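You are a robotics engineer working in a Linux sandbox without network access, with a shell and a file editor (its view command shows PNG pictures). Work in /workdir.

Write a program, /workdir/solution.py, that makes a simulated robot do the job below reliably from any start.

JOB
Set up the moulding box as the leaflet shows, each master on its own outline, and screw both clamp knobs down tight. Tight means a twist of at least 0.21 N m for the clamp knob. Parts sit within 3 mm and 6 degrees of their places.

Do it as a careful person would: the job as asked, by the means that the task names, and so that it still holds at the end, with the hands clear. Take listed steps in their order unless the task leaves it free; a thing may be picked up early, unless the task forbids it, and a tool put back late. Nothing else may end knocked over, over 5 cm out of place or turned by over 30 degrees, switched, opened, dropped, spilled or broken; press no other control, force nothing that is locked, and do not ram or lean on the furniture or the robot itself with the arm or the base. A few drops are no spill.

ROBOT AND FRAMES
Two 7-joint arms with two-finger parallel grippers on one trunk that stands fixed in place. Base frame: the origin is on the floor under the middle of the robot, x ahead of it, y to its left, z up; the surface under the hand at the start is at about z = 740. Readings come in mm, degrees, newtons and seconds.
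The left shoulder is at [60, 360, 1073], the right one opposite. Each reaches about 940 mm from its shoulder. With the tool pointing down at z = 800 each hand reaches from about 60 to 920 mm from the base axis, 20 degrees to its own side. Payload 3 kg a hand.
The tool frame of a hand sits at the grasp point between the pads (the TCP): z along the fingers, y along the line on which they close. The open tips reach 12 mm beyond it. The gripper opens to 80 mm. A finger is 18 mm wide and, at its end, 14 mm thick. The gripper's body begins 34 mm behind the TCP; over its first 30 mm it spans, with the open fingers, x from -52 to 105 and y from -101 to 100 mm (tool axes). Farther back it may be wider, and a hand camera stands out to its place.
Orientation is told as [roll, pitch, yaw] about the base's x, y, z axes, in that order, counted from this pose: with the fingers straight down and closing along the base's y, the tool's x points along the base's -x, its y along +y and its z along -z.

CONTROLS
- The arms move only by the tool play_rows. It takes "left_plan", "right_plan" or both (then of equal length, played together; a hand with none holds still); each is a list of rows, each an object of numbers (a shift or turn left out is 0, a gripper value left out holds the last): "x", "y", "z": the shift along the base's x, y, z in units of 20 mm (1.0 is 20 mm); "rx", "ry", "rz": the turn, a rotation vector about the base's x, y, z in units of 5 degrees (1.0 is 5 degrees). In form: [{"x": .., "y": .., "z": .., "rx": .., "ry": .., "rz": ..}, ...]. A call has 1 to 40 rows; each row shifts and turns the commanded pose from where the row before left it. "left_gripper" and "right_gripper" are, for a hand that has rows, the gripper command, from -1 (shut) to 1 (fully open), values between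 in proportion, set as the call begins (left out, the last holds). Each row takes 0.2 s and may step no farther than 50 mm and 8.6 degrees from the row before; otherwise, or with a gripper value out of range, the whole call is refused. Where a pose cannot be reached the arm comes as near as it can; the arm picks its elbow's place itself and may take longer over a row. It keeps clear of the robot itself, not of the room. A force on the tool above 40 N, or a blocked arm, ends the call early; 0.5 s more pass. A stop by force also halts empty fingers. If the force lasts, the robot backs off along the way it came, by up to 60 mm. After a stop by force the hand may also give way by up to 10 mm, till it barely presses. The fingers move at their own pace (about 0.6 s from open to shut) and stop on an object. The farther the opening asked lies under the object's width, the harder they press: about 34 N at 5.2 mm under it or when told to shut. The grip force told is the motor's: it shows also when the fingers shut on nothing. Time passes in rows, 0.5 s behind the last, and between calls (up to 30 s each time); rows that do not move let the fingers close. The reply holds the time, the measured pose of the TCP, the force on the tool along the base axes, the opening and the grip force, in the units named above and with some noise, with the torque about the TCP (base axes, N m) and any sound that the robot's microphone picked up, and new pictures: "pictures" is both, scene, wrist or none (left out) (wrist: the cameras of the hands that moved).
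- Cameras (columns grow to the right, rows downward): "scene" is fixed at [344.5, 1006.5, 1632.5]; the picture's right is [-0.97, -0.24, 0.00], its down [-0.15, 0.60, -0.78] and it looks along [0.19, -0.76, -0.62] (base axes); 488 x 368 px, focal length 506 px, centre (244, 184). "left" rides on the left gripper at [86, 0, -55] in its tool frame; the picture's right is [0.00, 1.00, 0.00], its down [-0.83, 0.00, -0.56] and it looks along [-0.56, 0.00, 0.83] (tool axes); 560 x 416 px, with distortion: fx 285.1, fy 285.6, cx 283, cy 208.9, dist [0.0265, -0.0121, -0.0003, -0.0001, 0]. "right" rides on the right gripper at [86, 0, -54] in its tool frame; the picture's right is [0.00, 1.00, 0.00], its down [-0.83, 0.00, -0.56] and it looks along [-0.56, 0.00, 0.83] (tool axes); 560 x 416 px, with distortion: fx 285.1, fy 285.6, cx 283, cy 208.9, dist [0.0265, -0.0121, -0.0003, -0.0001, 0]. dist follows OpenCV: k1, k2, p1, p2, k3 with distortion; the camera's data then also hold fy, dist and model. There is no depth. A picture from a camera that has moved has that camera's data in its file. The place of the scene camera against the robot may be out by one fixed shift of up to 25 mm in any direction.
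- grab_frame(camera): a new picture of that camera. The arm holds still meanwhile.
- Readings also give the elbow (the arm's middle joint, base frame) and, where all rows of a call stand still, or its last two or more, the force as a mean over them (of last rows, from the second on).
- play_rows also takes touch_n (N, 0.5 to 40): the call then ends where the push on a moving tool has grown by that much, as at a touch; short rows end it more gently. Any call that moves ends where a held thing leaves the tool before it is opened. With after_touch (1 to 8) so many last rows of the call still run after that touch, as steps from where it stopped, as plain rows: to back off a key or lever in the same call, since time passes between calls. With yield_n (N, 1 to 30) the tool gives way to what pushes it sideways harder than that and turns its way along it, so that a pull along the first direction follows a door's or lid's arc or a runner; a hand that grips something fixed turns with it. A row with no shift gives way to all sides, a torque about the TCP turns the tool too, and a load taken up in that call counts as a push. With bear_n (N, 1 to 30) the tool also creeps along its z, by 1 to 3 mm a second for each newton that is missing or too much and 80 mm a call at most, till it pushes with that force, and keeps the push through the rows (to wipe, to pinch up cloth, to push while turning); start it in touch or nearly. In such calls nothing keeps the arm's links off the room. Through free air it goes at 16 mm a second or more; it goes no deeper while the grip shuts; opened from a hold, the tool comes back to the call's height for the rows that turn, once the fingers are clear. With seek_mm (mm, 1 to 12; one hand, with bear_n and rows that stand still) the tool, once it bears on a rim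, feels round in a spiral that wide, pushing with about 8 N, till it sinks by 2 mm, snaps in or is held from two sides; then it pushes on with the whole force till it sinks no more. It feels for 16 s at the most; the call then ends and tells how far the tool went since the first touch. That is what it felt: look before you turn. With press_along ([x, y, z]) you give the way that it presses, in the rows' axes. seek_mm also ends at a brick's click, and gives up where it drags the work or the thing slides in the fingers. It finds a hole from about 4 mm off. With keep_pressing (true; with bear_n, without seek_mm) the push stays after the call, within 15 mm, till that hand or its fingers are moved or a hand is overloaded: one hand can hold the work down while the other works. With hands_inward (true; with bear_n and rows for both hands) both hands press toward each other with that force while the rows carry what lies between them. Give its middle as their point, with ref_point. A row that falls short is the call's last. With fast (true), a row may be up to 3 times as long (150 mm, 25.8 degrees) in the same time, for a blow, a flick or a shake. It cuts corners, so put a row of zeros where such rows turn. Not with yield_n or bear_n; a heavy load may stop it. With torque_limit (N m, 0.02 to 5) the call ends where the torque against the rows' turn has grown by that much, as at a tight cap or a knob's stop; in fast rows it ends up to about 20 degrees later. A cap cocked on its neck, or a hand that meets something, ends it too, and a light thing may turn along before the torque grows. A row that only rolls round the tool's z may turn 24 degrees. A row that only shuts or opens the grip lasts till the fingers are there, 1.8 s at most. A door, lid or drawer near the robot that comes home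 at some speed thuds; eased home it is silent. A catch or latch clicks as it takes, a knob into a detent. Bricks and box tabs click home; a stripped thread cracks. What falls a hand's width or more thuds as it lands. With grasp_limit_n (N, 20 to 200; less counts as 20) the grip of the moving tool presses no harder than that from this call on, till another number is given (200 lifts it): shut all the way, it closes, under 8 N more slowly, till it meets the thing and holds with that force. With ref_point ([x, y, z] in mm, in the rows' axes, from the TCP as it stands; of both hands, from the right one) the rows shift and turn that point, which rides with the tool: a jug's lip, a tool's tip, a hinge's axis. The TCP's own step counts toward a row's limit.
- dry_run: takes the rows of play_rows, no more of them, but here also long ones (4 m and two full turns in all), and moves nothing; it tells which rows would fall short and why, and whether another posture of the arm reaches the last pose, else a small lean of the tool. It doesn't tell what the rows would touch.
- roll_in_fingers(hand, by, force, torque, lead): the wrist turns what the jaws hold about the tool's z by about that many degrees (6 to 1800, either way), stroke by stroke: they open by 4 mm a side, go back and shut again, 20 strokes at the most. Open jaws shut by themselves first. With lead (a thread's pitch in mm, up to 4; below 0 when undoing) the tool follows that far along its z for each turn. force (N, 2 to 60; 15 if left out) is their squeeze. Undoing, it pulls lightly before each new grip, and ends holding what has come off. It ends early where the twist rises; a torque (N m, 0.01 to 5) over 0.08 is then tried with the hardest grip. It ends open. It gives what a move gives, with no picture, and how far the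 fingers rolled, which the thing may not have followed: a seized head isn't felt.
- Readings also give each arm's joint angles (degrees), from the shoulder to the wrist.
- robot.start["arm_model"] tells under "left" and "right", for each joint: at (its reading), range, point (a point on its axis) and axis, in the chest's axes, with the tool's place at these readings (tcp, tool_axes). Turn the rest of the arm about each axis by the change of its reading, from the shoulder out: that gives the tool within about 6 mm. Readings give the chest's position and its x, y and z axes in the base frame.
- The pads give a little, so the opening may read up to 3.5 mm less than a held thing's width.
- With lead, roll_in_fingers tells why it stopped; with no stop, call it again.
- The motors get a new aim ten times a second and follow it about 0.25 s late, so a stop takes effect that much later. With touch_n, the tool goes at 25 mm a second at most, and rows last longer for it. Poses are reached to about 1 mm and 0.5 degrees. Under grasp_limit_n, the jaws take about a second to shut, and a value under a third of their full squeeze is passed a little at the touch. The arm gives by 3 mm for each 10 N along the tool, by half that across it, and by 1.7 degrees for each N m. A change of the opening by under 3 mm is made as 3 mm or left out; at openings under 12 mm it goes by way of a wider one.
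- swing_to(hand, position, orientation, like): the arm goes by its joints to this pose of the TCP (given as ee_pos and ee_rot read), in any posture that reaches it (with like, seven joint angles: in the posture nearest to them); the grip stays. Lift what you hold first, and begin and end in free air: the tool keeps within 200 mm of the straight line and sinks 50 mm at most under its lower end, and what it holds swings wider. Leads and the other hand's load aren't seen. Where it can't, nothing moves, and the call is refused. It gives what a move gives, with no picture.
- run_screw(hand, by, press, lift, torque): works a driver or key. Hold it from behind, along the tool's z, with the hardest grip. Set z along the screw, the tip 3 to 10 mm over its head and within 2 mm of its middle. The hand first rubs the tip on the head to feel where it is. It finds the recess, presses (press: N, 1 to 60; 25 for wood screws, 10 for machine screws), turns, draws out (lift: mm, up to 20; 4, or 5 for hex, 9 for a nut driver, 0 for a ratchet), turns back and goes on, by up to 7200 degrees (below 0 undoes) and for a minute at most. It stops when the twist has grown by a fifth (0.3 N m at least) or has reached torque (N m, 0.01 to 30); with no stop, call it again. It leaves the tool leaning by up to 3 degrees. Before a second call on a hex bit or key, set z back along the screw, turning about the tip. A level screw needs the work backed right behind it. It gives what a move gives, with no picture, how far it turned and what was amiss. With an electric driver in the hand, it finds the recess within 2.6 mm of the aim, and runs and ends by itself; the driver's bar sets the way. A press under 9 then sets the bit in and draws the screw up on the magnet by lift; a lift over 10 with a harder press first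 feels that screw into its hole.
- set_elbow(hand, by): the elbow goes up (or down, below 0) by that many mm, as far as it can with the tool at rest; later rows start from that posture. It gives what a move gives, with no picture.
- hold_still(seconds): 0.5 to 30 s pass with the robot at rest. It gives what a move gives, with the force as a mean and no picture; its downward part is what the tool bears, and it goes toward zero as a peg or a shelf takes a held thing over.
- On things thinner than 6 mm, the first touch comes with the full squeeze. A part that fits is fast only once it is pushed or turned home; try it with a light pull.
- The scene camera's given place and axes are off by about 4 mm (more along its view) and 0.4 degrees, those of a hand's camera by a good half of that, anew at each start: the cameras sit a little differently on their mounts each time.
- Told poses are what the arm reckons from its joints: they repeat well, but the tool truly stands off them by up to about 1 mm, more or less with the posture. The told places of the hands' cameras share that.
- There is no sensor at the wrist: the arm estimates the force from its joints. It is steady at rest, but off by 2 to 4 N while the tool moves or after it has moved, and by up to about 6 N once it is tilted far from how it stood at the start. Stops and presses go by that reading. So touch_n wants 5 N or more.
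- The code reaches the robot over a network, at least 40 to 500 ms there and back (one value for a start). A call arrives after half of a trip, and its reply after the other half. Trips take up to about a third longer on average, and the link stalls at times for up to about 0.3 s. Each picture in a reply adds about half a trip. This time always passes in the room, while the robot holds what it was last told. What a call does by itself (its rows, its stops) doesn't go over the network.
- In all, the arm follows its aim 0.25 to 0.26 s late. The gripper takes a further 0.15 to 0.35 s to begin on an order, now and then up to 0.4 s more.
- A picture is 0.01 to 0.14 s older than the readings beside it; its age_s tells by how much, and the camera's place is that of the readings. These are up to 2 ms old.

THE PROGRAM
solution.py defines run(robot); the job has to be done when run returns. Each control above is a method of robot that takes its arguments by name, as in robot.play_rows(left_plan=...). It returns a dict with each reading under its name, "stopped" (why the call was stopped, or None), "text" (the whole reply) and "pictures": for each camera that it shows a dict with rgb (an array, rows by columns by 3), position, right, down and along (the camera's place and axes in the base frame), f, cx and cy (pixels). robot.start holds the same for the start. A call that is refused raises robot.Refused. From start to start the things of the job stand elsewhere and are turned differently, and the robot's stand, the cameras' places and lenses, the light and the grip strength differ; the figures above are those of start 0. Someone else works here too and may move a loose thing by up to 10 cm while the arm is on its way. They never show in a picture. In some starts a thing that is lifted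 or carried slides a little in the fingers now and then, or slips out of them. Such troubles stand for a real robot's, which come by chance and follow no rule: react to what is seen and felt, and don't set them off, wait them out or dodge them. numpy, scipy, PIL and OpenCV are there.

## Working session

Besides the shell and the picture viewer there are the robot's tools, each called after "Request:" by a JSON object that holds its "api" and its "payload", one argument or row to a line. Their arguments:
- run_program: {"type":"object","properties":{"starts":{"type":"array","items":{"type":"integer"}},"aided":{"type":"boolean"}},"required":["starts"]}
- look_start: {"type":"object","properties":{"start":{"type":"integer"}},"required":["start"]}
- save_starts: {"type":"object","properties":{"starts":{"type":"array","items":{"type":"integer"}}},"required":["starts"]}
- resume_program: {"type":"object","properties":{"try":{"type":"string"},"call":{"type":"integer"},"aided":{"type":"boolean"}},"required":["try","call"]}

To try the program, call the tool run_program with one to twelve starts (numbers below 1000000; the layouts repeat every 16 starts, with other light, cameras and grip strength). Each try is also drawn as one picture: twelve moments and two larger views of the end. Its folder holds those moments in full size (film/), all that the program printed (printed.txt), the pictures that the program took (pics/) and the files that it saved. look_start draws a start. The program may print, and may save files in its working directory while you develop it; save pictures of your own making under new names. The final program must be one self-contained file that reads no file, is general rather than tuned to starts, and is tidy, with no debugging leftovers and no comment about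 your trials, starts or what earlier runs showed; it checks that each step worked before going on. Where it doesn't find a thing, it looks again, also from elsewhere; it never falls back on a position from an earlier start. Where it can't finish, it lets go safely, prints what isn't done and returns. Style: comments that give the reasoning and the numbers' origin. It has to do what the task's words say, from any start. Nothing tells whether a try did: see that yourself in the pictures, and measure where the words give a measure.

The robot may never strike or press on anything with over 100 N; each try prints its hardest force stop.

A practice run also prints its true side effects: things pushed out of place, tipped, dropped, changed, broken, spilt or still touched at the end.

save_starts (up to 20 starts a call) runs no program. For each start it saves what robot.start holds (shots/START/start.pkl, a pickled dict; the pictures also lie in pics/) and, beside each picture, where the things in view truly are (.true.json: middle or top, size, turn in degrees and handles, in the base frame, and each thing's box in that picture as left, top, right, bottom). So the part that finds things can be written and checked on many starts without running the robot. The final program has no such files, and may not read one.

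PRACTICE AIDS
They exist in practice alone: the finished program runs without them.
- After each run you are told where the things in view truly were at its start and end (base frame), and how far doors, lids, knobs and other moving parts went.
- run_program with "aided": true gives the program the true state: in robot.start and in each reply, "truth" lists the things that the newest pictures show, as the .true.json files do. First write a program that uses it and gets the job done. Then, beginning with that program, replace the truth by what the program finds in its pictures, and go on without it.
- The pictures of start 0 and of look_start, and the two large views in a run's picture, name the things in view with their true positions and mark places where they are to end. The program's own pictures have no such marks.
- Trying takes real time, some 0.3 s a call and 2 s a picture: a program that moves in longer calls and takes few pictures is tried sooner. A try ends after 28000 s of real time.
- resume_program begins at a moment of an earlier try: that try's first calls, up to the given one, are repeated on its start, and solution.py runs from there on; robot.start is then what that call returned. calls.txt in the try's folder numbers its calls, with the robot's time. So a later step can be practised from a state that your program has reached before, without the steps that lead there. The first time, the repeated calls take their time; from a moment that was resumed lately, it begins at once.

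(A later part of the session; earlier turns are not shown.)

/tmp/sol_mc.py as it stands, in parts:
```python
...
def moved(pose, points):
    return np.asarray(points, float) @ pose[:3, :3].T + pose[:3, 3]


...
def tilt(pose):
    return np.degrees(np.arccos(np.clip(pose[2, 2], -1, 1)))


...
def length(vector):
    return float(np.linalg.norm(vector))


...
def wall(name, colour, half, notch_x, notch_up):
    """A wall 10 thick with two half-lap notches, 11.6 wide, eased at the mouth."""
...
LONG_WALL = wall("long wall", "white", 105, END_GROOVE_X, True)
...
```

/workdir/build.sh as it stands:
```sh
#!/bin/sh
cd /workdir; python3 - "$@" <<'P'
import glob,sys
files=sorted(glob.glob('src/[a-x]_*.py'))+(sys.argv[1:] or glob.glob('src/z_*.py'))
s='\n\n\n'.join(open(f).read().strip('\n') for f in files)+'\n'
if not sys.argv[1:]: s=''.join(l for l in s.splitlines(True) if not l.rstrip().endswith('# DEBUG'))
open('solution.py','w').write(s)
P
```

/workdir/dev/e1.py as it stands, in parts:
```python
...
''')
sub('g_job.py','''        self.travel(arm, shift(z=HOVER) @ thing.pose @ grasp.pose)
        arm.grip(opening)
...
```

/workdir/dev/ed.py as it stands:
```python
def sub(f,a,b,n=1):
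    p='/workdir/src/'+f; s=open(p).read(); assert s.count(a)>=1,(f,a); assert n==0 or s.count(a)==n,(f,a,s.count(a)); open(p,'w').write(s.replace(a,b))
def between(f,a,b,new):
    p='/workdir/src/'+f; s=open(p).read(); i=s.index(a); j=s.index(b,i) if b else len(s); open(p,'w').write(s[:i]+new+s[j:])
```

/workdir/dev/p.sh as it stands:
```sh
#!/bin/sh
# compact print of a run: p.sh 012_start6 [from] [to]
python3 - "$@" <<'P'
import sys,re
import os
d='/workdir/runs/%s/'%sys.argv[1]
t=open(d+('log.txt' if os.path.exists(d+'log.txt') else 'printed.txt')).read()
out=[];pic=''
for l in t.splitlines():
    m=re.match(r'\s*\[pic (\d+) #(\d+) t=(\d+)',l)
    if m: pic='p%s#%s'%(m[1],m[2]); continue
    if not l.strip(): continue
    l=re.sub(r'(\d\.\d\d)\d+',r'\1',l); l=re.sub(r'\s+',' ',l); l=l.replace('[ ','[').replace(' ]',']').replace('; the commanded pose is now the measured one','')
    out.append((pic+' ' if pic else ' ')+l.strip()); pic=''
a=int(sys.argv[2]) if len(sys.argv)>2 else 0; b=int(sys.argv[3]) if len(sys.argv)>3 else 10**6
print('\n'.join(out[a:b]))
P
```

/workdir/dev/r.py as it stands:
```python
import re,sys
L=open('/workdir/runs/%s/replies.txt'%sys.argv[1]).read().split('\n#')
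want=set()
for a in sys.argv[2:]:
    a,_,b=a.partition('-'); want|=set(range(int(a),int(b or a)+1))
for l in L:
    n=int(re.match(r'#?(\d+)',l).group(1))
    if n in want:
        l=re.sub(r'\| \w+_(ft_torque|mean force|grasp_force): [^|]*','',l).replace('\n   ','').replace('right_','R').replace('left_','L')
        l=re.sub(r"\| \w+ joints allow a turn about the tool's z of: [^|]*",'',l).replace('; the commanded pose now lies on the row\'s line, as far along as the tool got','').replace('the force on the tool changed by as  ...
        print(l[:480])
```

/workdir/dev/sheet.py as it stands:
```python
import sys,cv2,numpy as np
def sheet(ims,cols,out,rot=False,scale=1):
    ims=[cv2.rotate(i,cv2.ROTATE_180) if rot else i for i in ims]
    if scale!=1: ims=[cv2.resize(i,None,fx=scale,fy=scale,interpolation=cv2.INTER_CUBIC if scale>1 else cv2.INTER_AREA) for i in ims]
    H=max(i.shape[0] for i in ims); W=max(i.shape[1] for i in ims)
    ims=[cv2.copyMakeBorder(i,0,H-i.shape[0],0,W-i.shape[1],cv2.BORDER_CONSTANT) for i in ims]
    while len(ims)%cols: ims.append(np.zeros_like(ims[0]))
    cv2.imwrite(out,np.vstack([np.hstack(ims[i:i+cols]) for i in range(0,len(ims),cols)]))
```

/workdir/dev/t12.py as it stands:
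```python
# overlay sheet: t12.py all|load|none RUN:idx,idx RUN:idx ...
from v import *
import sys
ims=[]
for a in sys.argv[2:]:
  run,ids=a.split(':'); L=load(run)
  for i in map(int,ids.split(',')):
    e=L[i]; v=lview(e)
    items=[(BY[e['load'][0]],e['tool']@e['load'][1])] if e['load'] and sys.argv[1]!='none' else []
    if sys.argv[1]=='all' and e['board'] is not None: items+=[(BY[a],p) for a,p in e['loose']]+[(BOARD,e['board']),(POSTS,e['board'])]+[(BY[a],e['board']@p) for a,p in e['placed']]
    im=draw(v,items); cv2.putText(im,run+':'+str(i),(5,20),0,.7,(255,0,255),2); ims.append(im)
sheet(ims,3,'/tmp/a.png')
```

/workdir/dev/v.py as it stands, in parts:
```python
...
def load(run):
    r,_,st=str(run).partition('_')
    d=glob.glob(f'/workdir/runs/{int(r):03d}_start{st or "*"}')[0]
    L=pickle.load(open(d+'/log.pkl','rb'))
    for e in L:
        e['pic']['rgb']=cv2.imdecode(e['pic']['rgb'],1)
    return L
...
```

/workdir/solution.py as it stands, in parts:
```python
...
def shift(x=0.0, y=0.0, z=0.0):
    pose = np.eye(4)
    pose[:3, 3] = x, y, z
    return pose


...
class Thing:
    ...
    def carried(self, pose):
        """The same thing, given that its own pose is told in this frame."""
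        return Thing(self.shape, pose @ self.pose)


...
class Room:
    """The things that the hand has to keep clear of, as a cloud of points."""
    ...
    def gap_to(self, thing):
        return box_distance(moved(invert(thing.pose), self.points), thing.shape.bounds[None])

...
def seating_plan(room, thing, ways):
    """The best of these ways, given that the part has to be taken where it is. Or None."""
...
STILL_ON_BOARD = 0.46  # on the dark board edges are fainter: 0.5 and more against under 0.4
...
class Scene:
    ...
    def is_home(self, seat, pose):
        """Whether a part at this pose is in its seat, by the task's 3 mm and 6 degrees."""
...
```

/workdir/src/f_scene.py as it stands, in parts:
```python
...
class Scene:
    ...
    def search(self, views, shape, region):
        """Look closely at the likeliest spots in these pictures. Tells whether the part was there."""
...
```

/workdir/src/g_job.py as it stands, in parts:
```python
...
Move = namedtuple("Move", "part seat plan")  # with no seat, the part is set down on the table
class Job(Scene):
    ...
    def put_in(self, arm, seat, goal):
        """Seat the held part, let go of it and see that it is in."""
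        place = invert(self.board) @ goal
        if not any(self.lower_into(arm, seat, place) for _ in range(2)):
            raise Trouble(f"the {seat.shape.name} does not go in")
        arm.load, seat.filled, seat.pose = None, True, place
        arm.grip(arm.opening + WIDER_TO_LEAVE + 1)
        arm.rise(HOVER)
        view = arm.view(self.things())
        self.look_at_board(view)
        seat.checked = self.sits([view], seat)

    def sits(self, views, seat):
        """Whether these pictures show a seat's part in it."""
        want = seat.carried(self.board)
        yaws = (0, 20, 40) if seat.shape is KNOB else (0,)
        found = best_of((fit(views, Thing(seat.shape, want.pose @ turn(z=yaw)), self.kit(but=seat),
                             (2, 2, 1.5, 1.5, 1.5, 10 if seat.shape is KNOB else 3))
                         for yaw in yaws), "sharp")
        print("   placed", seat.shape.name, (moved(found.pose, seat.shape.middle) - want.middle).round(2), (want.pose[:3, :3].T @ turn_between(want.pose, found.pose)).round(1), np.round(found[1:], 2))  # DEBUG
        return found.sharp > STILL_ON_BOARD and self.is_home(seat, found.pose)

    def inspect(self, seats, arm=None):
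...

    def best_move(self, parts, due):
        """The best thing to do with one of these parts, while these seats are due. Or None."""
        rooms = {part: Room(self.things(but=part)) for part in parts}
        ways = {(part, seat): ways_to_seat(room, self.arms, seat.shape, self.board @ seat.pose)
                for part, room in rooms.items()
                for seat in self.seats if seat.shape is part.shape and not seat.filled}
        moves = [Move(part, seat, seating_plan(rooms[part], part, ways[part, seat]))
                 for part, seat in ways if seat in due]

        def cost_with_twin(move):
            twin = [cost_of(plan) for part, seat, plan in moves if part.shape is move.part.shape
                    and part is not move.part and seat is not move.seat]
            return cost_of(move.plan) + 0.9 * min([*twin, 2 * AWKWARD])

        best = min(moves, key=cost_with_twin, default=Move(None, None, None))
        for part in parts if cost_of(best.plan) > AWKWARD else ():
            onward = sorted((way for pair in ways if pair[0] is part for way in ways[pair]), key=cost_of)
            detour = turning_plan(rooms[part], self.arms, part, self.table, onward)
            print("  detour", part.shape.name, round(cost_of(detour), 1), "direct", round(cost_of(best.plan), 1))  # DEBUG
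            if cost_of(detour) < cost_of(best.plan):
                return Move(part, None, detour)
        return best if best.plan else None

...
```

```bash
cd /workdir/dev; ./p.sh 024_start334 | cut -c1-150 | sed -n '38,$p' | grep -v "^ slid\|^ board\|^ width\|placed .* master" | head -130
```

```text
p17#66 board [0.09 -0.1 0.09] [0. 0. 0.03] [0.74 0.6 3582.93]
p18#71 take frog master left cost 8.2 lean 0 [-0.1 -1.5 -0.] [0. -0. 0.5] [0.78 0.72 343.99]
p19#76 firm [-0.3 0.2 -1.1] [0.2 -0.2 1.1] [0.77 0.77 256.22] 37.8
p20#79 firm [-0.3 0.1 -1.1] [0.1 -0.1 1.4] [0.73 0.69 259.35] 37.8
 stopped [0.39 0.38 0.64] high -0.2
p21#85 board [0.06 0.06 -0.17] [0. -0. -0.13] [0.88 0.66 2920.67]
p22#89 take long wall left cost 2.5 lean 0 [0.8 0.2 -0.] [-0. -0. -0.1] [0.92 0.85 789.36]
p23#94 firm [0.7 0.2 -0.3] [0.4 0.4 0.] [0.79 0.54 602.24] 10.1
p24#96 firm [0.8 0.2 1.5] [-0.1 -0.7 -0.1] [0.74 0.5 616.88] 10.1
 stopped [0.27 0.17 -1.75] high 0.0
p25#102 board [-0.21 -0.09 -0.16] [-0. 0. -0.1] [0.88 0.69 2492.21]
 placed long wall [0.06 -0.63 0.88] [0.1 -0.2 -0.3] [0.95 0.94 760.56]
p26#105 take long wall left cost 4.0 lean 0 [0.8 0.3 0.] [0. 0. -0.1] [0.97 0.94 783.42]
p27#110 firm [0.4 0.4 0.1] [-0.6 -0.2 0.1] [0.6 0.54 595.88] 10.1
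p28#112 firm [0.3 0.3 -0.4] [-0.4 0.4 0.2] [0.76 0.42 599.93] 10.1
 stopped [0.64 0.57 2.65] high 1.8
 RUB 0 [0.24 0.47 0.45] high -0.4 None
p29#119 board [-0.55 0.58 0.23] [-0. -0. -0.86] [0.82 0.68 2386.3]
 placed long wall [-0.08 -0.06 1.15] [-0.3 -0.4 0.1] [0.96 0.95 879.74]
p30#122 take end wall left cost 3.9 lean 0 [0.8 -0.3 0.] [-0. -0. 0.1] [0.91 0.88 453.2]
 SABOTAGE ('end', 'miss', (6, 0))
p31#130 board [0.31 0.3 0.09] [0. -0. -0.15] [0.9 0.83 2610.07]
 placed end wall [0.95 -0.27 1.36] [0.8 0.1 -0.2] [0.5 0.5 398.53]
p32#133 take end wall left cost 3.8 lean 0 [0.7 -0.1 -0.] [-0. -0. 0.2] [0.87 0.83 545.59]
p33#138 firm [0.9 0.4 -0.8] [-0.4 0.2 0.1] [0.95 0.86 536.67] 9.2
p34#140 firm [0.9 0.4 -0.8] [-0.4 0.3 0.1] [0.96 0.89 537.02] 9.2
 stopped [-0. 0.08 0.08] high -0.1
p35#146 board [-0.15 -0.26 -0.42] [-0. 0. 0.03] [0.86 0.75 2648.34]
 placed end wall [0.24 0.12 0.38] [-0.2 -0.3 0.1] [0.87 0.87 516.19]
p36#149 take clamp strap left cost 4.0 lean 10 [0.6 0.4 -0.] [-0. 0. -0.2] [0.95 0.95 369.97]
p37#154 firm [-0.1 0.3 -0.5] [-0. 0.1 -0.] [0.92 0.92 289.89] 24.9
p38#156 firm [0.1 0.3 -0.7] [0. 0.2 0.1] [0.89 0.89 290.65] 24.9
 stopped [0.06 -0.33 26.42] high 25.7
 RUB 0 [0.26 3.27 -0.58] high -1.3 stopped in row 5 (left hand): it sank and bears again, or is held from two sides
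p39#163 board [-0.17 2.25 -0.17] [-0. -0. -0.14] [0.63 0.5 1598.43]
 placed clamp strap [0.19 -0.01 -3.42] [-0.4 -8.9 0.8] [0.94 0.94 351.97]
p42#171 placed clamp strap [0.24 0.05 -2.73] [-0.3 -9.5 0.7] [0.95 0.94 836.33]
 Trouble: the clamp strap is not in its place.
p45#178 guess clamp strap [605. 231. 800.] tilt 10 [0.94 0.94 732.1]
p48#185 [605.6 230.9 799.9] tilt 10 [0.94 0.94 791.5] 0.87
 [605.6 230.9 799.9] tilt 170 [0.94 0.94 789.14] 0.87
 [605.6 230.9 799.9] tilt 10 [0.94 0.94 792.48] 0.87
 examined clamp strap [605.6 230.9 799.9] tilt 10 91 [0.94 0.94 792.48] support 0.0
p51#193 placed end wall [-0.12 -1.68 -0.08] [-0.3 -0.1 -1.7] [0.21 0. 637.25]
 Trouble: the end wall is not in its place.
p54#200 guess end wall [494. 194. 745.] tilt 89 [0.82 0.81 1655.86]
p57#207 [494.6 194.6 744.8] tilt 90 [0.9 0.89 1877.38] 0.45
 [494.6 194.6 745.] tilt 90 [0.91 0.89 1890.15] 0.89
 [494.6 194.6 745.] tilt 90 [0.91 0.9 1889.13] 0.9
 examined end wall [494.6 194.6 745.] tilt 90 -82 [0.91 0.9 1889.13] support 0.0
p60#215 placed end wall [-1.86 -2.09 -0.54] [-0.4 -0.1 1.7] [0.27 0. 775.26]
 Trouble: the end wall is not in its place.
p73#253 placed long wall [1.18 -3.3 1.35] [0.9 0.7 0.8] [0.25 0.07 1051.77]
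 Trouble: the long wall is not in its place.
p76#260 guess long wall [398. 182. 748.] tilt 102 [0.93 0.93 1359.29]
 guess long wall [656. 81. 768.] tilt 102 [0.74 0.73 1885.82]
 guess long wall [568. 112. 784.] tilt 15 [0.42 0.14 1517.99]
 guess long wall [447. 150. 762.] tilt 0 [0.25 0.23 1588.55]
p79#267 [399.6 182.3 744.7] tilt 91 [0.85 0.84 2220.1] 0.77
 [399.6 182.4 745.] tilt 90 [0.84 0.84 2244.35] 0.84
 [399.6 182.4 745.] tilt 90 [0.84 0.84 2242.34] 0.84
 examined long wall [399.6 182.4 745.] tilt 90 -43 [0.84 0.84 2242.34] support 0.0
p82#276 placed long wall [-0.84 0.05 6.84] [-1.1 2.4 -0.9] [0.44 0.41 2111.72]
 Trouble: the long wall is not in its place.
p85#284 guess long wall [657. 81. 767.] tilt 103 [0.67 0.66 2423.51]
p88#292 [644.9 114.2 786.7] tilt 17 [0.55 0.5 2684.46] 0.25
 [656.4 81.1 767.4] tilt 103 [0.65 0.64 2696.96] 0.59
 [656.1 104.1 767.4] tilt 77 [0.83 0.83 2768.23] 0.77
 examined long wall [656.1 104.1 767.4] tilt 77 91 [0.83 0.83 2768.23] support 0.0
 detour long wall 38.5 direct inf
p92#302 take long wall left cost 38.5 lean 14 [0.3 -0. -2.1] [1.2 -2.1 -0.3] [0.78 0.76 811.1]
p93#308 firm [2.1 -0. 1.3] [-0.1 -1.2 -0.6] [0.83 0.82 740.93] 43.7
 set down long wall [551.5 428.1 747.7] low 2.3 tilt 90
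p96#319 [549. 426.2 744.6] tilt 90 [0.91 0.9 2150.39] 0.45
 [548.9 426.1 745.] tilt 90 [0.9 0.89 2181.7] 0.89
 [548.9 426.1 745.] tilt 90 [0.9 0.89 2181.7] 0.89
 examined long wall [548.9 426.1 745.] tilt 90 90 [0.9 0.89 2181.7] support 0.0
 detour long wall 37.6 direct inf
p97#324 take long wall right cost 37.6 lean 35 [0.7 0.1 0.6] [0.4 0.6 -0.1] [0.96 0.96 948.19]
p98#330 firm [-0.1 1.1 -0.4] [0. 0.7 0.1] [0.85 0.64 791.92] 43.1
 set down long wall [703.2 -171. 844.7] low -0.3 tilt 90
p101#343 [663. -225.1 762.] tilt 180 [0.26 0.21 1433.81] 0.21
 [666.5 -226.1 759.4] tilt 137 [0.69 0.67 2386.84] 0.34
 [593.3 -343.5 762.] tilt 0 [0.45 0.4 1076.41] 0.4
 examined long wall [593.3 -343.5 762.] tilt 0 -1 [0.45 0.4 1076.41] support inf
 Trouble: the long wall did not stay where it was set down.
p104#351 guess long wall [670. -228. 749.] tilt 78 [0.81 0.8 2707.66]
 guess long wall [568. 117. 778.] tilt 3 [0.58 0.34 363.97]
p107#359 [670.9 -228.9 746.9] tilt 79 [0.8 0.8 2693.75] 0.4
 [670.1 -228.5 745.] tilt 90 [0.81 0.81 2211.79] 0.81
 [670.1 -228.5 745.] tilt 90 [0.81 0.81 2216.47] 0.81
 examined long wall [670.1 -228.5 745.] tilt 90 60 [0.81 0.81 2216.47] support 0.0
 detour long wall 38.4 direct inf
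p111#371 take long wall left cost 38.4 lean 35 [0.1 0.1 0.1] [0.1 -0.2 -0.] [0.97 0.97 935.14]
p112#377 firm [0.7 0. -0.4] [0. 0.8 -0.4] [0.82 0.15 756.22] 43.1
 set down long wall [462.5 68.1 844.9] low -0.2 tilt 90
p115#388 [460.3 66.8 845.3] tilt 90 [0.91 0.84 1618.94] 0.42
 [460.3 66.9 845.] tilt 90 [0.91 0.85 1604.05] 0.85
 [460.3 66.9 845.] tilt 90 [0.91 0.85 1599.57] 0.85
 examined long wall [460.3 66.9 845.] tilt 90 -131 [0.91 0.85 1599.57] support 0.0
 detour long wall 35.5 direct inf
p116#393 take long wall right cost 35.5 lean 30 [0.4 0.6 0.3] [-0. 0.4 -0.1] [0.94 0.89 845.95]
p117#398 firm [0.9 0.7 -0.7] [0.5 -0. 0.2] [0.92 0.91 353.2] 43.1
 set down long wall [701.7 -172.7 845.1] low 0.1 tilt 90
p120#412 [571.5 98. 805.7] tilt 16 [0.56 0.26 409.99] 0.13
 [559.2 110.7 780.7] tilt 13 [0.56 0.27 376.94] 0.25
 [594.4 -343.5 762.] tilt 0 [0.44 0.4 1074.38] 0.4
 examined long wall [594.4 -343.5 762.] tilt 0 0 [0.44 0.4 1074.38] support inf
 Trouble: the long wall did not stay where it was set down.
p123#422 moved away: clamp knob [0.29 0.22 530.09]
 guess long wall [625. -115. 747.] tilt 78 [0.81 0.8 2361.01]
 guess long wall [561. 124. 769.] tilt 6 [0.58 0.32 244.42]
 guess long wall [816. -342. 762.] tilt 0 [0.42 0.39 699.17]
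p126#430 [624.2 -115.8 745.] tilt 90 [0.81 0.81 2150.8] 0.81
 [624.2 -115.8 745.] tilt 90 [0.81 0.81 2151.15] 0.81
 [624.2 -115.8 745.1] tilt 90 [0.81 0.81 2132.58] 0.81
 examined long wall [624.2 -115.8 745.1] tilt 90 -28 [0.81 0.81 2132.58] support 0.1
p129#437 guess clamp knob [561. -127. 748.] tilt 2 [0.78 0.77 432.86]
 guess clamp knob [544. -33. 751.] tilt 66 [0.37 0.32 205.81]
p132#445 [560.8 -127.2 748.5] tilt 0 [0.82 0.79 655.84] 0.79
 [560.8 -127.2 748.5] tilt 0 [0.82 0.79 655.15] 0.79
 [560.8 -127.2 748.5] tilt 0 [0.82 0.79 656.31] 0.79
 examined clamp knob [560.8 -127.2 748.5] tilt 0 -45 [0.82 0.79 656.31] support 0.0
 detour long wall 37.5 direct inf
p136#459 take long wall right cost 37.5 lean 35 [-0.6 0.7 0.4] [-0.2 -0.2 0.] [0.97 0.96 908.8]
p137#464 firm [-1.1 0.7 -0.6] [0. 0.4 -0.3] [0.89 0.65 765.1] 43.4
 set down long wall [672.5 -202.7 845.1] low 0.1 tilt 90
p140#475 [605.9 -344.4 762.] tilt 0 [0.55 0.51 1305.04] 0.51
 [673.7 -202.2 845.] tilt 90 [0.95 0.87 1605.73] 0.87
 [673.7 -202.2 845.] tilt 90 [0.95 0.87 1603.99] 0.87
```

```bash
cd /workdir/dev; ./p.sh 024_start341 | cut -c1-150 | grep -n "SABOT\|Trouble\|butterfly\|Not done\|detour" | head -40; echo; ./p.sh 024_start342 | cut -c1-150 | sed -n '/SABOT/,$p' | grep -v "^ slid\|^ board\|^ width\|placed .* master" | head -70
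```

```text
12: found 0.75 butterfly master [847.3 -200.9 749.2] 113.6 [0.85 0.84 175.47]
40:p18#71 take butterfly master right cost 14.0 lean 20 [0.7 0.6 0.] [0. 0. -0.4] [0.74 0.73 390.2]
42: SABOTAGE ('butterfly', 'miss', (0, -5))
44: placed butterfly master [-0.23 -0.45 0.94] [0. 0.1 -0.6] [0.58 0.17 407.91]
81: SABOTAGE ('end', 'miss', (-5, 0))
149: placed butterfly master [6.21 -1.22 2.47] [1.9 -0.3 -2.3] [0.74 0.72 646.83]
150: Trouble: the butterfly master is not in its place.
151:p58#269 guess butterfly master [745. 98. 772.] tilt 15 [0.92 0.87 567.7]
155: examined butterfly master [744.5 98.4 772.1] tilt 15 88 [0.9 0.84 852.91] support 0.7
166: detour butterfly master inf direct inf
167: detour butterfly master inf direct inf
168: Trouble: no hand can get at the butterfly master.
169:p67#293 guess butterfly master [745. 98. 772.] tilt 14 [0.9 0.85 579.33]
173: examined butterfly master [744.6 98.5 771.8] tilt 15 89 [0.91 0.85 846.68] support 0.5
184: detour butterfly master inf direct inf
185: detour butterfly master inf direct inf
186: Trouble: no hand can get at the butterfly master.
187:p76#317 guess butterfly master [744. 98. 772.] tilt 14 [0.91 0.86 576.03]
191: examined butterfly master [744.6 98.6 771.7] tilt 15 89 [0.91 0.85 838.36] support 0.5
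202: detour butterfly master inf direct inf
203: detour butterfly master inf direct inf
204: Trouble: no hand can get at the butterfly master.
205: Not done: one butterfly master is not in place.

 SABOTAGE ('long', 'miss', (0, -4))
p23#97 board [-0.12 0.19 0.26] [0. 0. -0.03] [0.77 0.6 2376.58]
 placed long wall [0.75 0.29 0.2] [-1.1 0.6 0.1] [0.41 0.4 816.39]
p26#104 placed long wall [0.7 -0.62 0.8] [1.6 0.8 1.3] [0.22 0.1 1183.04]
 Trouble: the long wall is not in its place.
p29#111 guess long wall [633. 106. 764.] tilt 91 [0.96 0.95 2079.74]
 guess long wall [738. 112. 768.] tilt 52 [0.77 0.23 1656.66]
p32#118 [643.7 106.9 775.6] tilt 19 [0.31 0.3 1083.54] 0.27
 [633. 105.9 764.1] tilt 91 [0.95 0.95 2297.22] 0.87
 [633. 105.9 764.1] tilt 91 [0.95 0.95 2295.89] 0.88
 examined long wall [633. 105.9 764.1] tilt 91 -86 [0.95 0.95 2295.89] support 0.0
 detour long wall inf direct inf
p36#129 take long wall left cost 2.5 lean 0 [-0. -0.3 0.] [0. 0. -0.1] [0.92 0.92 770.21]
p37#134 firm [0.9 -0.3 -0.4] [0.3 0.3 -0.4] [0.59 0.53 612.] 9.9
p38#137 firm [0.8 -0.3 -0.1] [0.2 0.3 -0.4] [0.84 0.64 610.14] 9.9
 Trouble: the long wall did not get over its place.
p39#142 firm [0.9 -0.2 -0.2] [0. 0.5 -0.4] [0.88 0.87 610.55] 9.9
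 set down long wall [521.8 158.3 762.1] low -0.1 tilt 0
 detour long wall inf direct inf
p43#158 take long wall left cost 2.3 lean 0 [0.3 -0.3 0.] [0. 0. 0.] [0.96 0.95 784.75]
p44#163 firm [0.5 -0.5 -0.3] [0.2 0.2 0.] [0.61 0.54 630.12] 9.9
p45#166 firm [0.5 -0.5 -0.1] [0.2 0.2 0.] [0.86 0.66 632.29] 9.9
 Trouble: the long wall did not get over its place.
p46#171 firm [0.6 -0.4 -0.1] [0.1 0.4 0.] [0.87 0.87 624.16] 9.9
 set down long wall [522.7 157.6 762.2] low 0.1 tilt 0
 detour long wall inf direct inf
p50#185 take long wall left cost 2.3 lean 0 [0.2 0.1 0.] [0. 0. -0.] [0.95 0.94 779.62]
p51#190 firm [0.3 -0.3 -0.2] [0.1 0.3 -0.3] [0.56 0.51 599.18] 9.9
p52#192 firm [0.4 -0.3 -0.1] [0.2 0.3 -0.3] [0.84 0.63 601.54] 9.9
 Trouble: the long wall did not get over its place.
p53#196 firm [0.4 -0.3 -0.2] [0.1 0.3 -0.3] [0.87 0.87 600.15] 9.9
 set down long wall [522.8 158.2 762.3] low 0.1 tilt 0
 detour long wall inf direct inf
p57#210 take long wall left cost 2.3 lean 0 [0.6 -0.1 0.] [0. 0. -0.] [0.96 0.95 774.36]
p58#215 firm [0.4 -0.3 -0.3] [0.2 0.3 -0.3] [0.55 0.5 600.78] 9.9
p59#217 firm [0.4 -0.3 -0.2] [0.3 0.3 -0.3] [0.72 0.59 606.07] 9.9
 Trouble: the long wall did not get over its place.
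p60#221 firm [0.4 -0.3 -0.3] [0.2 0.3 -0.3] [0.87 0.87 602.64] 9.9
 set down long wall [522.2 158.3 762.2] low -0.1 tilt 0
 detour long wall inf direct inf
p64#235 take long wall left cost 2.3 lean 0 [0.6 -0.8 0.] [0. 0. -0.] [0.96 0.94 786.28]
p65#240 firm [0.6 -0.3 -0.4] [-0.1 0.4 -0.2] [0.57 0.52 605.79] 9.9
p66#242 firm [0.5 -0.3 -0.2] [-0.1 0.3 -0.2] [0.82 0.63 609.47] 9.9
 Trouble: the long wall did not get over its place.
p67#246 firm [0.6 -0.3 -0.3] [-0. 0.4 -0.2] [0.88 0.87 605.39] 9.9
 set down long wall [523. 157.8 762.1] low -0.1 tilt 0
 detour long wall inf direct inf
p71#260 take long wall left cost 2.3 lean 0 [0.2 -0.4 0.] [0. 0. -0.1] [0.96 0.95 794.17]
p72#265 firm [0.4 -0.3 -0.3] [-0.1 0.3 -0.3] [0.57 0.51 600.25] 9.9
p73#267 firm [0.4 -0.3 -0.2] [-0. 0.2 -0.2] [0.8 0.61 604.34] 9.9
 Trouble: the long wall did not get over its place.
p74#271 firm [0.3 -0.2 -0.2] [0. 0.3 -0.3] [0.88 0.87 600.23] 9.9
 set down long wall [522.2 158.1 762.3] low 0.3 tilt 0
 detour long wall inf direct inf
p78#286 take long wall left cost 2.3 lean 0 [0. -0.1 0.] [0. 0. -0.] [0.95 0.94 781.07]
p79#291 firm [0.2 -0.6 -0.2] [0.3 0.3 0.1] [0.6 0.51 606.57] 9.9
p80#294 firm [0.2 -0.6 -0.] [0.3 0.2 0.1] [0.83 0.62 608.78] 9.9
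 Trouble: the long wall did not get over its place.
p81#298 firm [0.2 -0.5 0.] [0.2 0.3 0.1] [0.87 0.87 608.79] 9.9
 set down long wall [522.4 158.3 761.9] low -0.4 tilt 0
 Not done: one long wall is not in place.
 Not done: one long wall is not in place.
 Not done: one end wall is not in place.
 Not done: one end wall is not in place.
 Not done: one clamp strap is not in place.
 Not done: one clamp strap is not in place.
 Not done: one clamp knob is not in place.
 Not done: one clamp knob is not in place.
 real 879 cpu 131
```

```bash
cd /workdir/dev; cat > t69.py <<'E'
# sharpness in sits(): single picture after put_in against three views, natural runs
import re,glob,os,numpy as np,pickle
S={}
for d in sorted(glob.glob('/workdir/runs/01[679]_*')+glob.glob('/workdir/runs/02[23]_*')):
    f=d+('/log.txt' if os.path.exists(d+'/log.txt') else '/printed.txt'); txt=open(f).read()
    for b in txt.split('[pic ')[1:]:
        one=' board ' in b
        for m in re.finditer(r'placed ([a-z ]+) \[(.*?)\] \[.*?\] \[(.*?)\]',b):
            S.setdefault((one,m[1]),[]).append((float(m[3].split()[0]),os.path.basename(d)[1:].replace('start','')+':'+b.split()[0]))
for k in sorted(S):
    v=sorted(S[k]); print(k,len(v),'p5 %.2f'%v[len(v)//20][0],v[:6])
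E
python3 t69.py; grep -l "examined .* wall.*tilt \(8\|9\|1[0-9]\)[0-9]" ../runs/01[3-79]_*/*.txt ../runs/02[23]_*/log.txt; grep -h "slipped" ../runs/01[3-79]_*/{log,printed}.txt ../runs/02[23]_*/log.txt 2>/dev/null | sort | uniq -c
```

```text
(False, 'butterfly master') 86 p5 0.81 [(0.75, '22_309:58'), (0.8, '16_245:68'), (0.8, '23_317:69'), (0.8, '23_325:58'), (0.81, '17_257:58'), (0.82, '19_261:58')]
(False, 'clamp knob') 122 p5 0.86 [(0.74, '22_309:58'), (0.81, '22_309:58'), (0.83, '16_236:60'), (0.85, '17_259:66'), (0.85, '19_267:62'), (0.85, '23_316:64')]
(False, 'clamp strap') 124 p5 0.88 [(0.81, '22_309:58'), (0.83, '17_259:66'), (0.86, '22_309:58'), (0.86, '23_323:58'), (0.88, '16_236:60'), (0.88, '16_243:58')]
(False, 'end wall') 128 p5 0.83 [(0.81, '19_263:60'), (0.82, '16_242:58'), (0.82, '17_251:62'), (0.82, '22_307:58'), (0.83, '16_239:63'), (0.83, '16_246:60')]
(False, 'frog master') 93 p5 0.81 [(0.79, '22_309:58'), (0.8, '16_246:60'), (0.8, '17_255:66'), (0.8, '23_320:63'), (0.81, '16_239:63'), (0.81, '16_244:60')]
(False, 'heart master') 94 p5 0.83 [(0.8, '22_309:58'), (0.81, '22_307:58'), (0.82, '17_257:58'), (0.83, '16_239:63'), (0.83, '16_244:60'), (0.83, '16_245:68')]
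(False, 'long wall') 148 p5 0.93 [(0.76, '22_309:58'), (0.83, '22_309:58'), (0.9, '19_269:113'), (0.91, '16_237:58'), (0.91, '23_317:69'), (0.92, '17_248:60')]
(True, 'butterfly master') 60 p5 0.85 [(0.36, '23_319:17'), (0.76, '22_309:21'), (0.81, '23_325:21'), (0.85, '16_244:17'), (0.85, '22_307:21'), (0.86, '16_245:31')]
(True, 'clamp knob') 116 p5 0.79 [(0.69, '17_256:49'), (0.73, '16_245:64'), (0.78, '17_257:49'), (0.78, '22_305:56'), (0.78, '22_310:56'), (0.79, '17_259:62')]
(True, 'clamp strap') 116 p5 0.86 [(0.8, '19_271:47'), (0.8, '22_303:47'), (0.82, '16_239:50'), (0.83, '17_255:53'), (0.86, '17_251:43'), (0.86, '19_263:45')]
(True, 'end wall') 115 p5 0.84 [(0.82, '22_314:41'), (0.82, '23_323:37'), (0.83, '19_266:61'), (0.83, '22_309:37'), (0.84, '16_243:37'), (0.84, '19_267:35')]
(True, 'frog master') 60 p5 0.84 [(0.82, '17_248:21'), (0.84, '17_258:30'), (0.84, '22_306:17'), (0.84, '22_307:13'), (0.85, '23_318:21'), (0.86, '16_238:21')]
(True, 'heart master') 60 p5 0.88 [(0.81, '23_320:21'), (0.82, '16_240:21'), (0.87, '17_256:21'), (0.88, '17_251:13'), (0.88, '22_307:17'), (0.88, '22_311:17')]
(True, 'long wall') 116 p5 0.93 [(0.92, '22_312:29'), (0.92, '23_324:27'), (0.93, '17_258:38'), (0.93, '17_258:42'), (0.93, '19_269:80'), (0.93, '19_269:84')]
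../runs/013_start96/printed.txt
../runs/014_start208/printed.txt
../runs/014_start209/printed.txt
../runs/014_start211/printed.txt
../runs/015_start224/printed.txt
../runs/015_start229/printed.txt
../runs/015_start233/printed.txt
../runs/016_start240/log.txt
      3 Trouble: the butterfly master slipped out of the fingers.
      3 Trouble: the clamp knob slipped out of the fingers.
      6 Trouble: the clamp strap slipped out of the fingers.
      7 Trouble: the end wall slipped out of the fingers.
      4 Trouble: the frog master slipped out of the fingers.
      5 Trouble: the heart master slipped out of the fingers.
     19 Trouble: the long wall slipped out of the fingers.
```

```bash
cd /workdir/dev; export OMP_NUM_THREADS=1; python3 r.py 024_start334 331-338 | cut -c1-330; python3 - <<'E'
import pickle
L=pickle.load(open('/workdir/runs/024_start334/log.pkl','rb'))
for i in (97,98,99,100,111,112,113,116,117,118,136,137,138,141,142,143):
    if i<len(L): e=L[i]; print(i,e['by'],e['hand'],e['tool'][:3,3].round(),[(t['centre'],t['yaw'],t.get('tilt')) for t in e['truth'] if 'long' in t['name'] and t['centre'][2]!=776])
E
python3 t12.py all 24_334:98,99,112,117,118,137
```

```text
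331 play_rows {'Rplan': 3} t: 702.5 | Ree_pos: [697.0, -183.8, 936.5] | Ree_rot: [0.0, -55.5, 60.0] | Rft_force: [-1.3, -0.1, -0.2] | Rwidth: 43.1 | Rjoint angles: [-9.7, 24.4, 22.0, 116.0, 86.8, 32.1, -127.0] 
332 play_rows {'Rplan': 18, 'touch_n': 8} t: 706.0 | Ree_pos: [697.4, -183.2, 915.8] | Ree_rot: [-0.3, -55.9, 60.2] | Rft_force: [-1.9, 0.6, -0.7] | Rwidth: 43.1 | Rjoint angles: [-9.8, 27.1, 22.1, 115.2, 89.1, 31.8, -130.7] | stopped in row 14 (right hand): TOUCH
333 play_rows {'Rplan': 1, 'Rgripper': 0.37749999999999995} t: 707.2 | Ree_pos: [697.4, -183.3, 915.7] | Ree_rot: [-0.2, -55.9, 60.2] | Rft_force: [-1.7, 0.7, -1.4] | Rwidth: 55.2 | Rjoint angles: [-9.8, 27.1, 22.1, 115.2, 89.1, 31.8, -130.7] 
334 play_rows {'Rplan': 11} t: 710.1 | Ree_pos: [696.3, -183.6, 1039.7] | Ree_rot: [-0.2, -55.8, 60.3] | Rft_force: [-1.0, 0.3, -2.0] | Rwidth: 55.2 | Rjoint angles: [-9.7, 13.1, 21.1, 117.3, 77.7, 36.2, -112.0] 
335 play_rows {'Rplan': 1, 'Rgripper': 1.0} t: 711.1 | Ree_pos: [696.8, -183.4, 1039.9] | Ree_rot: [-0.3, -55.9, 60.3] | Rft_force: [-1.5, 0.3, -1.5] | Rwidth: 80.1 | Rjoint angles: [-9.7, 13.2, 21.1, 117.2, 77.7, 36.2, -112.0] 
336 play_rows {'Rplan': 22} t: 716.2 | Ree_pos: [679.3, -132.2, 1030.9] | Ree_rot: [0.0, 0.0, -58.6] | Rft_force: [-0.6, -1.4, -0.9] | Rwidth: 80.1 | Rjoint angles: [42.6, 23.4, -26.2, 95.2, 11.3, 64.0, 71.9] 
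337 grab_frame {'camera': 'right'}
338 set_elbow {'hand': 'right', 'by': 300} t: 717.4 | Ree_pos: [679.4, -132.1, 1031.1] | Ree_rot: [0.0, 0.0, -58.5] | Rft_force: [-0.4, -1.2, -1.0] | Rwidth: 80.1 | Rjoint angles: [42.6, 23.4, -26.2, 95.2, 11.3, 64.0, 71.8] | right hand out of reach, approached as far as the arm can: row 1
97 take right [348. 231. 812.] [([550.0, 426.0, 745.0], -90.0, 90), ([400.0, 182.0, 745.0], 137.0, 90)]
98 set_down right [ 696. -181.  956.] [([550.0, 426.0, 745.0], -90.0, 90), ([701.0, -173.0, 885.0], 57.0, 90)]
99 views_round right [ 679. -132. 1031.] [([550.0, 426.0, 745.0], -90.0, 90), ([670.0, -230.0, 745.0], -120.0, 90)]
100 views_round right [ 660. -184. 1032.] [([550.0, 426.0, 745.0], -90.0, 90), ([670.0, -230.0, 745.0], -120.0, 90)]
111 take left [550. 498. 812.] [([550.0, 426.0, 745.0], -90.0, 90), ([670.0, -230.0, 745.0], -120.0, 90)]
112 set_down left [474.  77. 957.] [([463.0, 71.0, 886.0], 104.0, 91), ([670.0, -230.0, 745.0], -120.0, 90)]
113 views_round left [ 479.  109. 1032.] [([461.0, 67.0, 845.0], 30.0, 90), ([670.0, -230.0, 745.0], -120.0, 90)]
116 take right [ 636. -289.  813.] [([461.0, 67.0, 845.0], 30.0, 90), ([670.0, -230.0, 745.0], -120.0, 90)]
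117 set_down right [ 695. -166.  957.] [([461.0, 67.0, 845.0], 30.0, 90), ([705.0, -172.0, 886.0], -106.0, 90)]
118 views_round right [ 679. -135. 1034.] [([461.0, 67.0, 845.0], 30.0, 90), ([625.0, -117.0, 745.0], 152.0, 90)]
136 take right [ 686. -148.  814.] [([461.0, 67.0, 845.0], 30.0, 90), ([625.0, -117.0, 745.0], 152.0, 90)]
137 set_down right [ 668. -211.  958.] [([461.0, 67.0, 845.0], 30.0, 90), ([673.0, -203.0, 886.0], -76.0, 90)]
138 views_round right [ 651. -163. 1034.] [([461.0, 67.0, 845.0], 30.0, 90), ([674.0, -203.0, 845.0], 60.0, 90)]
141 take left [467.  54. 971.] [([461.0, 67.0, 845.0], 30.0, 90), ([674.0, -203.0, 845.0], 60.0, 90)]
142 set_down left [546. 459. 818.] [([583.0, 397.0, 802.0], -60.0, 0), ([674.0, -203.0, 845.0], 60.0, 90)]
143 take left [569. 419. 831.] [([582.0, 397.0, 762.0], -60.0, 0), ([674.0, -203.0, 845.0], 60.0, 90)]
```

View /tmp/a.png

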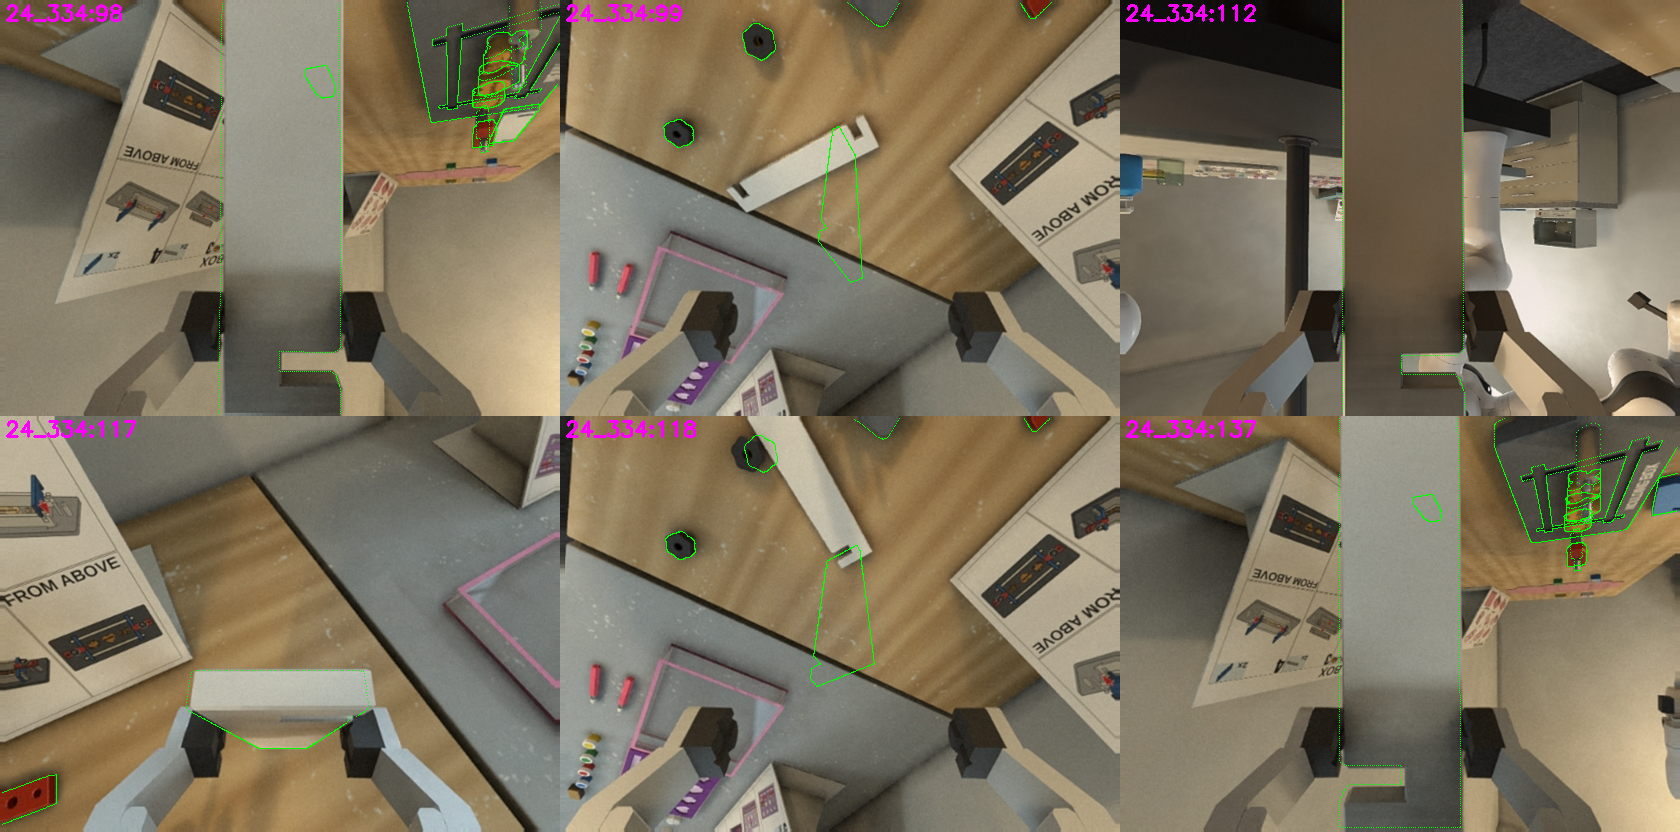

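```bash
cd /workdir/dev; cat > t70.py <<'E'
from v import *
import re,os
np.set_printoptions(suppress=True,precision=1,linewidth=200)
for d in sorted(glob.glob('/workdir/runs/01[4-9]_*')+glob.glob('/workdir/runs/02*_*')):
    f=d+('/log.txt' if os.path.exists(d+'/log.txt') else '/printed.txt'); txt=open(f).read()
    if not re.search(r'set down long wall.*tilt (8|9)\d',txt) or not os.path.exists(d+'/log.pkl'): continue
    L=pickle.load(open(d+'/log.pkl','rb'))
    for b in txt.split('[pic ')[1:]:
        m=re.search(r'set down long wall \[(.*?)\].*tilt (8|9)\d',b)
        if not m or float(m[1].split()[2])<800: continue
        i=int(b.split()[0]); e=L[i]; at=np.array(m[1].split(),float); P=e['tool']@e['load'][1]; mid=moved(P,LONG_WALL.middle)
        t=min((t for t in e['truth'] if t['name']=='long wall'),key=lambda t:length(mid-t['centre']))
        u=P[:3,1]*np.sign(P[:3,1]@e['tool'][:3,2])
        after=min((t for t in L[i+1]['truth'] if t['name']=='long wall'),key=lambda t:length((at-t['centre'])[:2]),default=None)
        print(os.path.basename(d),i,e['hand'],'cam','up' if e['tool'][2,0]>0 else 'down','lean %.0f'%(180-tilt(e['tool'])),'tcp over mid %.0f'%(e['tool'][2,3]-mid[2]),'off along fingers %.1f'%(u@(t['centre']-mid)),'size',t['size'],t['foot_top_z'],re.findall(r'(?:firm|slid) \[.*?\] (\[.*?\])',b),'after',after and (after['centre'][2],round(u@(after['centre']-at))))
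E
python3 t70.py
```

```text
014_start208 42 left cam up lean 60 tcp over mid 72 off along fingers 1.7 size [210.0, 10.0, 44.0] [779.0, 990.0] ['[-0.5  0.1 -0.2]', '[-0.5  0.1 -0.1]'] after (845.0, 0)
015_start224 38 left cam up lean 60 tcp over mid 71 off along fingers -0.3 size [210.0, 10.0, 44.0] [780.0, 990.0] ['[ 0.1  0.1 -0.1]', '[ 0.1  0.1 -0.1]'] after (845.0, 0)
015_start229 34 right cam down lean 60 tcp over mid 1 off along fingers 1.4 size [210.0, 10.0, 44.0] [772.0, 982.0] ['[0.1 0.5 0.1]', '[0.3 1.9 0.3]'] after (845.0, 1)
016_start240 37 left cam down lean 55 tcp over mid 71 off along fingers -0.2 size [210.0, 10.0, 44.0] [780.0, 991.0] ['[ 0.1  0.1 -0.2]', '[ 0.1  0.  -0.2]'] after (845.0, -1)
021_start293 52 left cam up lean 60 tcp over mid 72 off along fingers 0.1 size [210.0, 10.0, 44.0] [780.0, 990.0] ['[-0.9  0.   0.7]', '[-0.9  0.   0.7]'] after (845.0, -2)
024_start334 98 right cam down lean 54 tcp over mid 72 off along fingers -2.3 size [210.0, 10.0, 44.0] [780.0, 990.0] ['[0.  0.7 0.1]', '[0.1 1.  0.1]'] after (745.0, -67)
024_start334 112 left cam down lean 55 tcp over mid 71 off along fingers -0.1 size [210.0, 10.0, 44.0] [781.0, 992.0] ['[ 0.   0.8 -0.4]', '[ 0.   1.1 -0.4]'] after (845.0, 2)
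024_start334 117 right cam up lean 60 tcp over mid 71 off along fingers 0.2 size [210.0, 10.0, 44.0] [781.0, 992.0] ['[ 0.5 -0.   0.2]', '[ 0.5 -0.   0.2]'] after (745.0, -94)
024_start334 137 right cam down lean 55 tcp over mid 73 off along fingers -2.1 size [210.0, 10.0, 44.0] [781.0, 991.0] ['[ 0.   0.4 -0.3]', '[-0.   0.6 -0.4]'] after (845.0, 0)
```

```bash
cd /workdir/dev; python3 - <<'E'
from ed import *
sub('g_job.py','''        seat.checked = self.sits([view], seat)

    def sits(self, views, seat):
        """Whether these pictures show a seat's part in it."""
''','''        seat.checked = self.sits([view], seat)

    def sits(self, views, seat):
        """Whether these pictures show a seat's part in it. One picture alone has to be clearer."""
''')
sub('g_job.py','''        return found.sharp > STILL_ON_BOARD and self.is_home(seat, found.pose)
''','''        # A part in its seat is sharp by 0.7 and more; one that is not, by up to 0.6 from one side.
        return found.sharp > (0.75 if len(views) == 1 else 0.6) and self.is_home(seat, found.pose)
''')
sub('g_job.py','''        moves = [Move(part, seat, seating_plan(rooms[part], part, ways[part, seat]))
                 for part, seat in ways if seat in due]
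''','''        moves = [Move(part, seat, seating_plan(rooms[part], part, ways[part, seat]))
                 for part, seat in ways if seat in due and not self.is_blocked(seat, part)]
''')
sub('g_job.py','''    def best_move(self, parts, due):''','''    def is_blocked(self, seat, part):
        """Whether a loose part other than this one lies where the seat's part has to go."""
        others = Room([other for other in self.loose if other is not part])
        return others.gap_to(seat.carried(shift(z=4) @ self.board)) == 0

    def best_move(self, parts, due):''')
E
cd ..; ./build.sh; sed -n 1,170p solution.py; awk 'length>100' solution.py | wc -l; awk 'length>102{print FILENAME": "FNR": "length}' solution.py; grep -n "print(" solution.py; tail -5 solution.py
```

```text
"""Set up the moulding box.

Lengths are in mm, angles in degrees, poses are 4 x 4 matrices.
"""
import copy
import itertools
from collections import namedtuple

import cv2
import numpy as np
from scipy.ndimage import gaussian_filter, maximum_filter
from scipy.spatial.transform import Rotation


class Trouble(Exception):
    """A step did not go as it should: look again and try again."""


class NotFound(Trouble):
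    """A search or a plan came to nothing, which is seldom better the next time."""


# ---------------------------------------------------------------- geometry

TABLE = 740.0  # height of the table top, as the task gives it
UP = np.array([0.0, 0.0, 1.0])


def shift(x=0.0, y=0.0, z=0.0):
    pose = np.eye(4)
    pose[:3, 3] = x, y, z
    return pose


def spin(vector):
    """The turn by a rotation vector in degrees."""
    pose = np.eye(4)
    pose[:3, :3] = cv2.Rodrigues(np.radians(np.asarray(vector, float)))[0]
    return pose


def turn(x=0.0, y=0.0, z=0.0):
    """The turn about the fixed x, y and z axes, in that order."""
    return spin((0, 0, z)) @ spin((0, y, 0)) @ spin((x, 0, 0))


def nudge(six):
    """A small motion from three shifts and a rotation vector."""
    return shift(*six[:3]) @ spin(six[3:])


def turn_between(a, b):
    """The rotation vector, in base axes, that takes pose a to pose b."""
    return np.degrees(Rotation.from_matrix(b[:3, :3] @ a[:3, :3].T).as_rotvec())


def invert(pose):
    return np.linalg.inv(pose)


def moved(pose, points):
    return np.asarray(points, float) @ pose[:3, :3].T + pose[:3, 3]


def upended(up):
    """The least turn after which this direction of a thing points up."""
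    pose = np.eye(4)
    pose[:3, :3] = Rotation.align_vectors([(0, 0, 1)], [up])[0].as_matrix()
    return pose


def about(point, motion):
    """The motion, with its turn taken about this point."""
    return shift(*point) @ motion @ shift(*-np.asarray(point))


def apart(a, b):
    """The distance and the angle between two poses."""
    return length(a[:3, 3] - b[:3, 3]), length(turn_between(a, b))


def tilt(pose):
    return np.degrees(np.arccos(np.clip(pose[2, 2], -1, 1)))


def heading(pose):
    return np.degrees(np.arctan2(pose[1, 0], pose[0, 0]))


def wrap(angle, period=360.0):
    return (angle + period / 2) % period - period / 2


def length(vector):
    return float(np.linalg.norm(vector))


def unit(vector):
    return vector / (length(vector) + 1e-9)


def ramp(value, low, high):
    """0 at low, 1 at high, linear in between."""
    return np.clip((value - low) / (high - low), 0, 1)


def rectangle(x0, x1, y0, y1):
    return np.array([[x0, y0], [x1, y0], [x1, y1], [x0, y1]], float)


def circle(radius, x=0.0, lobes=0.0, corners=16):
    """A round outline about (x, 0), with six lobes of the given height."""
    angle = np.linspace(0, 2 * np.pi, corners, endpoint=False)
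    radius = radius + lobes * np.cos(6 * angle)
    return np.c_[x + radius * np.cos(angle), radius * np.sin(angle)]


def inset(outline, by):
    """The anticlockwise outline drawn inward by so much."""
    side = np.roll(outline, -1, 0) - outline
    side /= np.linalg.norm(side, axis=1)[:, None]
    after = side[:, ::-1] * (-1, 1)
    before = np.roll(after, 1, 0)
    return outline + by * (after + before) / (1 + (after * before).sum(1))[:, None]


def loft(outline, *levels, pose=np.eye(4)):
    """A solid as a stack of rings: the outline at each (height, inset)."""
    rings = [np.c_[inset(outline, by), np.full(len(outline), z)] for z, by in levels]
    return moved(pose, rings)


def prism(outline, bottom, top):
    return loft(outline, (bottom, 0), (top, 0))


def along_lines(starts, ends, spacing):
    """Evenly spread points on line segments, and the step vector at each."""
    points, steps = [], []
    for start, end in zip(starts, ends):
        count = max(1, round(length(end - start) / spacing))
        step = (end - start) / count
        points.append(start + np.outer(np.arange(count) + 0.5, step))
        steps.append(np.tile(step, (count, 1)))
    return np.vstack(points), np.vstack(steps)


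def edge_points(solids, spacing):
    """Points and steps along all edges of some solids."""
    starts, ends = [], []
    for rings in solids:
        starts += [rings.reshape(-1, 3), rings[:-1].reshape(-1, 3)]
        ends += [np.roll(rings, -1, 1).reshape(-1, 3), rings[1:].reshape(-1, 3)]
    return along_lines(np.vstack(starts), np.vstack(ends), spacing)


def skin_points(rings, spacing=6.0):
    """Points all over a solid, too close together for a finger to pass between."""
    points = [edge_points([rings], spacing / 2)[0]]
    for ring in (rings[0], rings[-1]):
        middle = ring.mean(0)
        axes = np.linalg.svd(ring - middle)[2][:2]
        flat = ((ring - middle) @ axes.T).astype(np.float32)
        grid = itertools.product(*map(np.arange, flat.min(0), flat.max(0), (spacing,) * 2))
        points += [middle + np.array(spot) @ axes for spot in grid
                   if cv2.pointPolygonTest(flat, tuple(map(float, spot)), False) > 0]
    return np.vstack(points)


# ---------------------------------------------------------------- the kit
9
solution.py: 1613: 103
solution.py: 2001: 105
2071:                    print(f"Trouble: {trouble}.")
2080:                print(f"Trouble: {trouble}.")
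2091:            print(f"Not done: one {seat.shape.name} is not {'tight' if seat.filled else 'in place'}.")
            print(f"Not done: one {seat.shape.name} is not {'tight' if seat.filled else 'in place'}.")


def run(robot):
    Job(robot).do()
```

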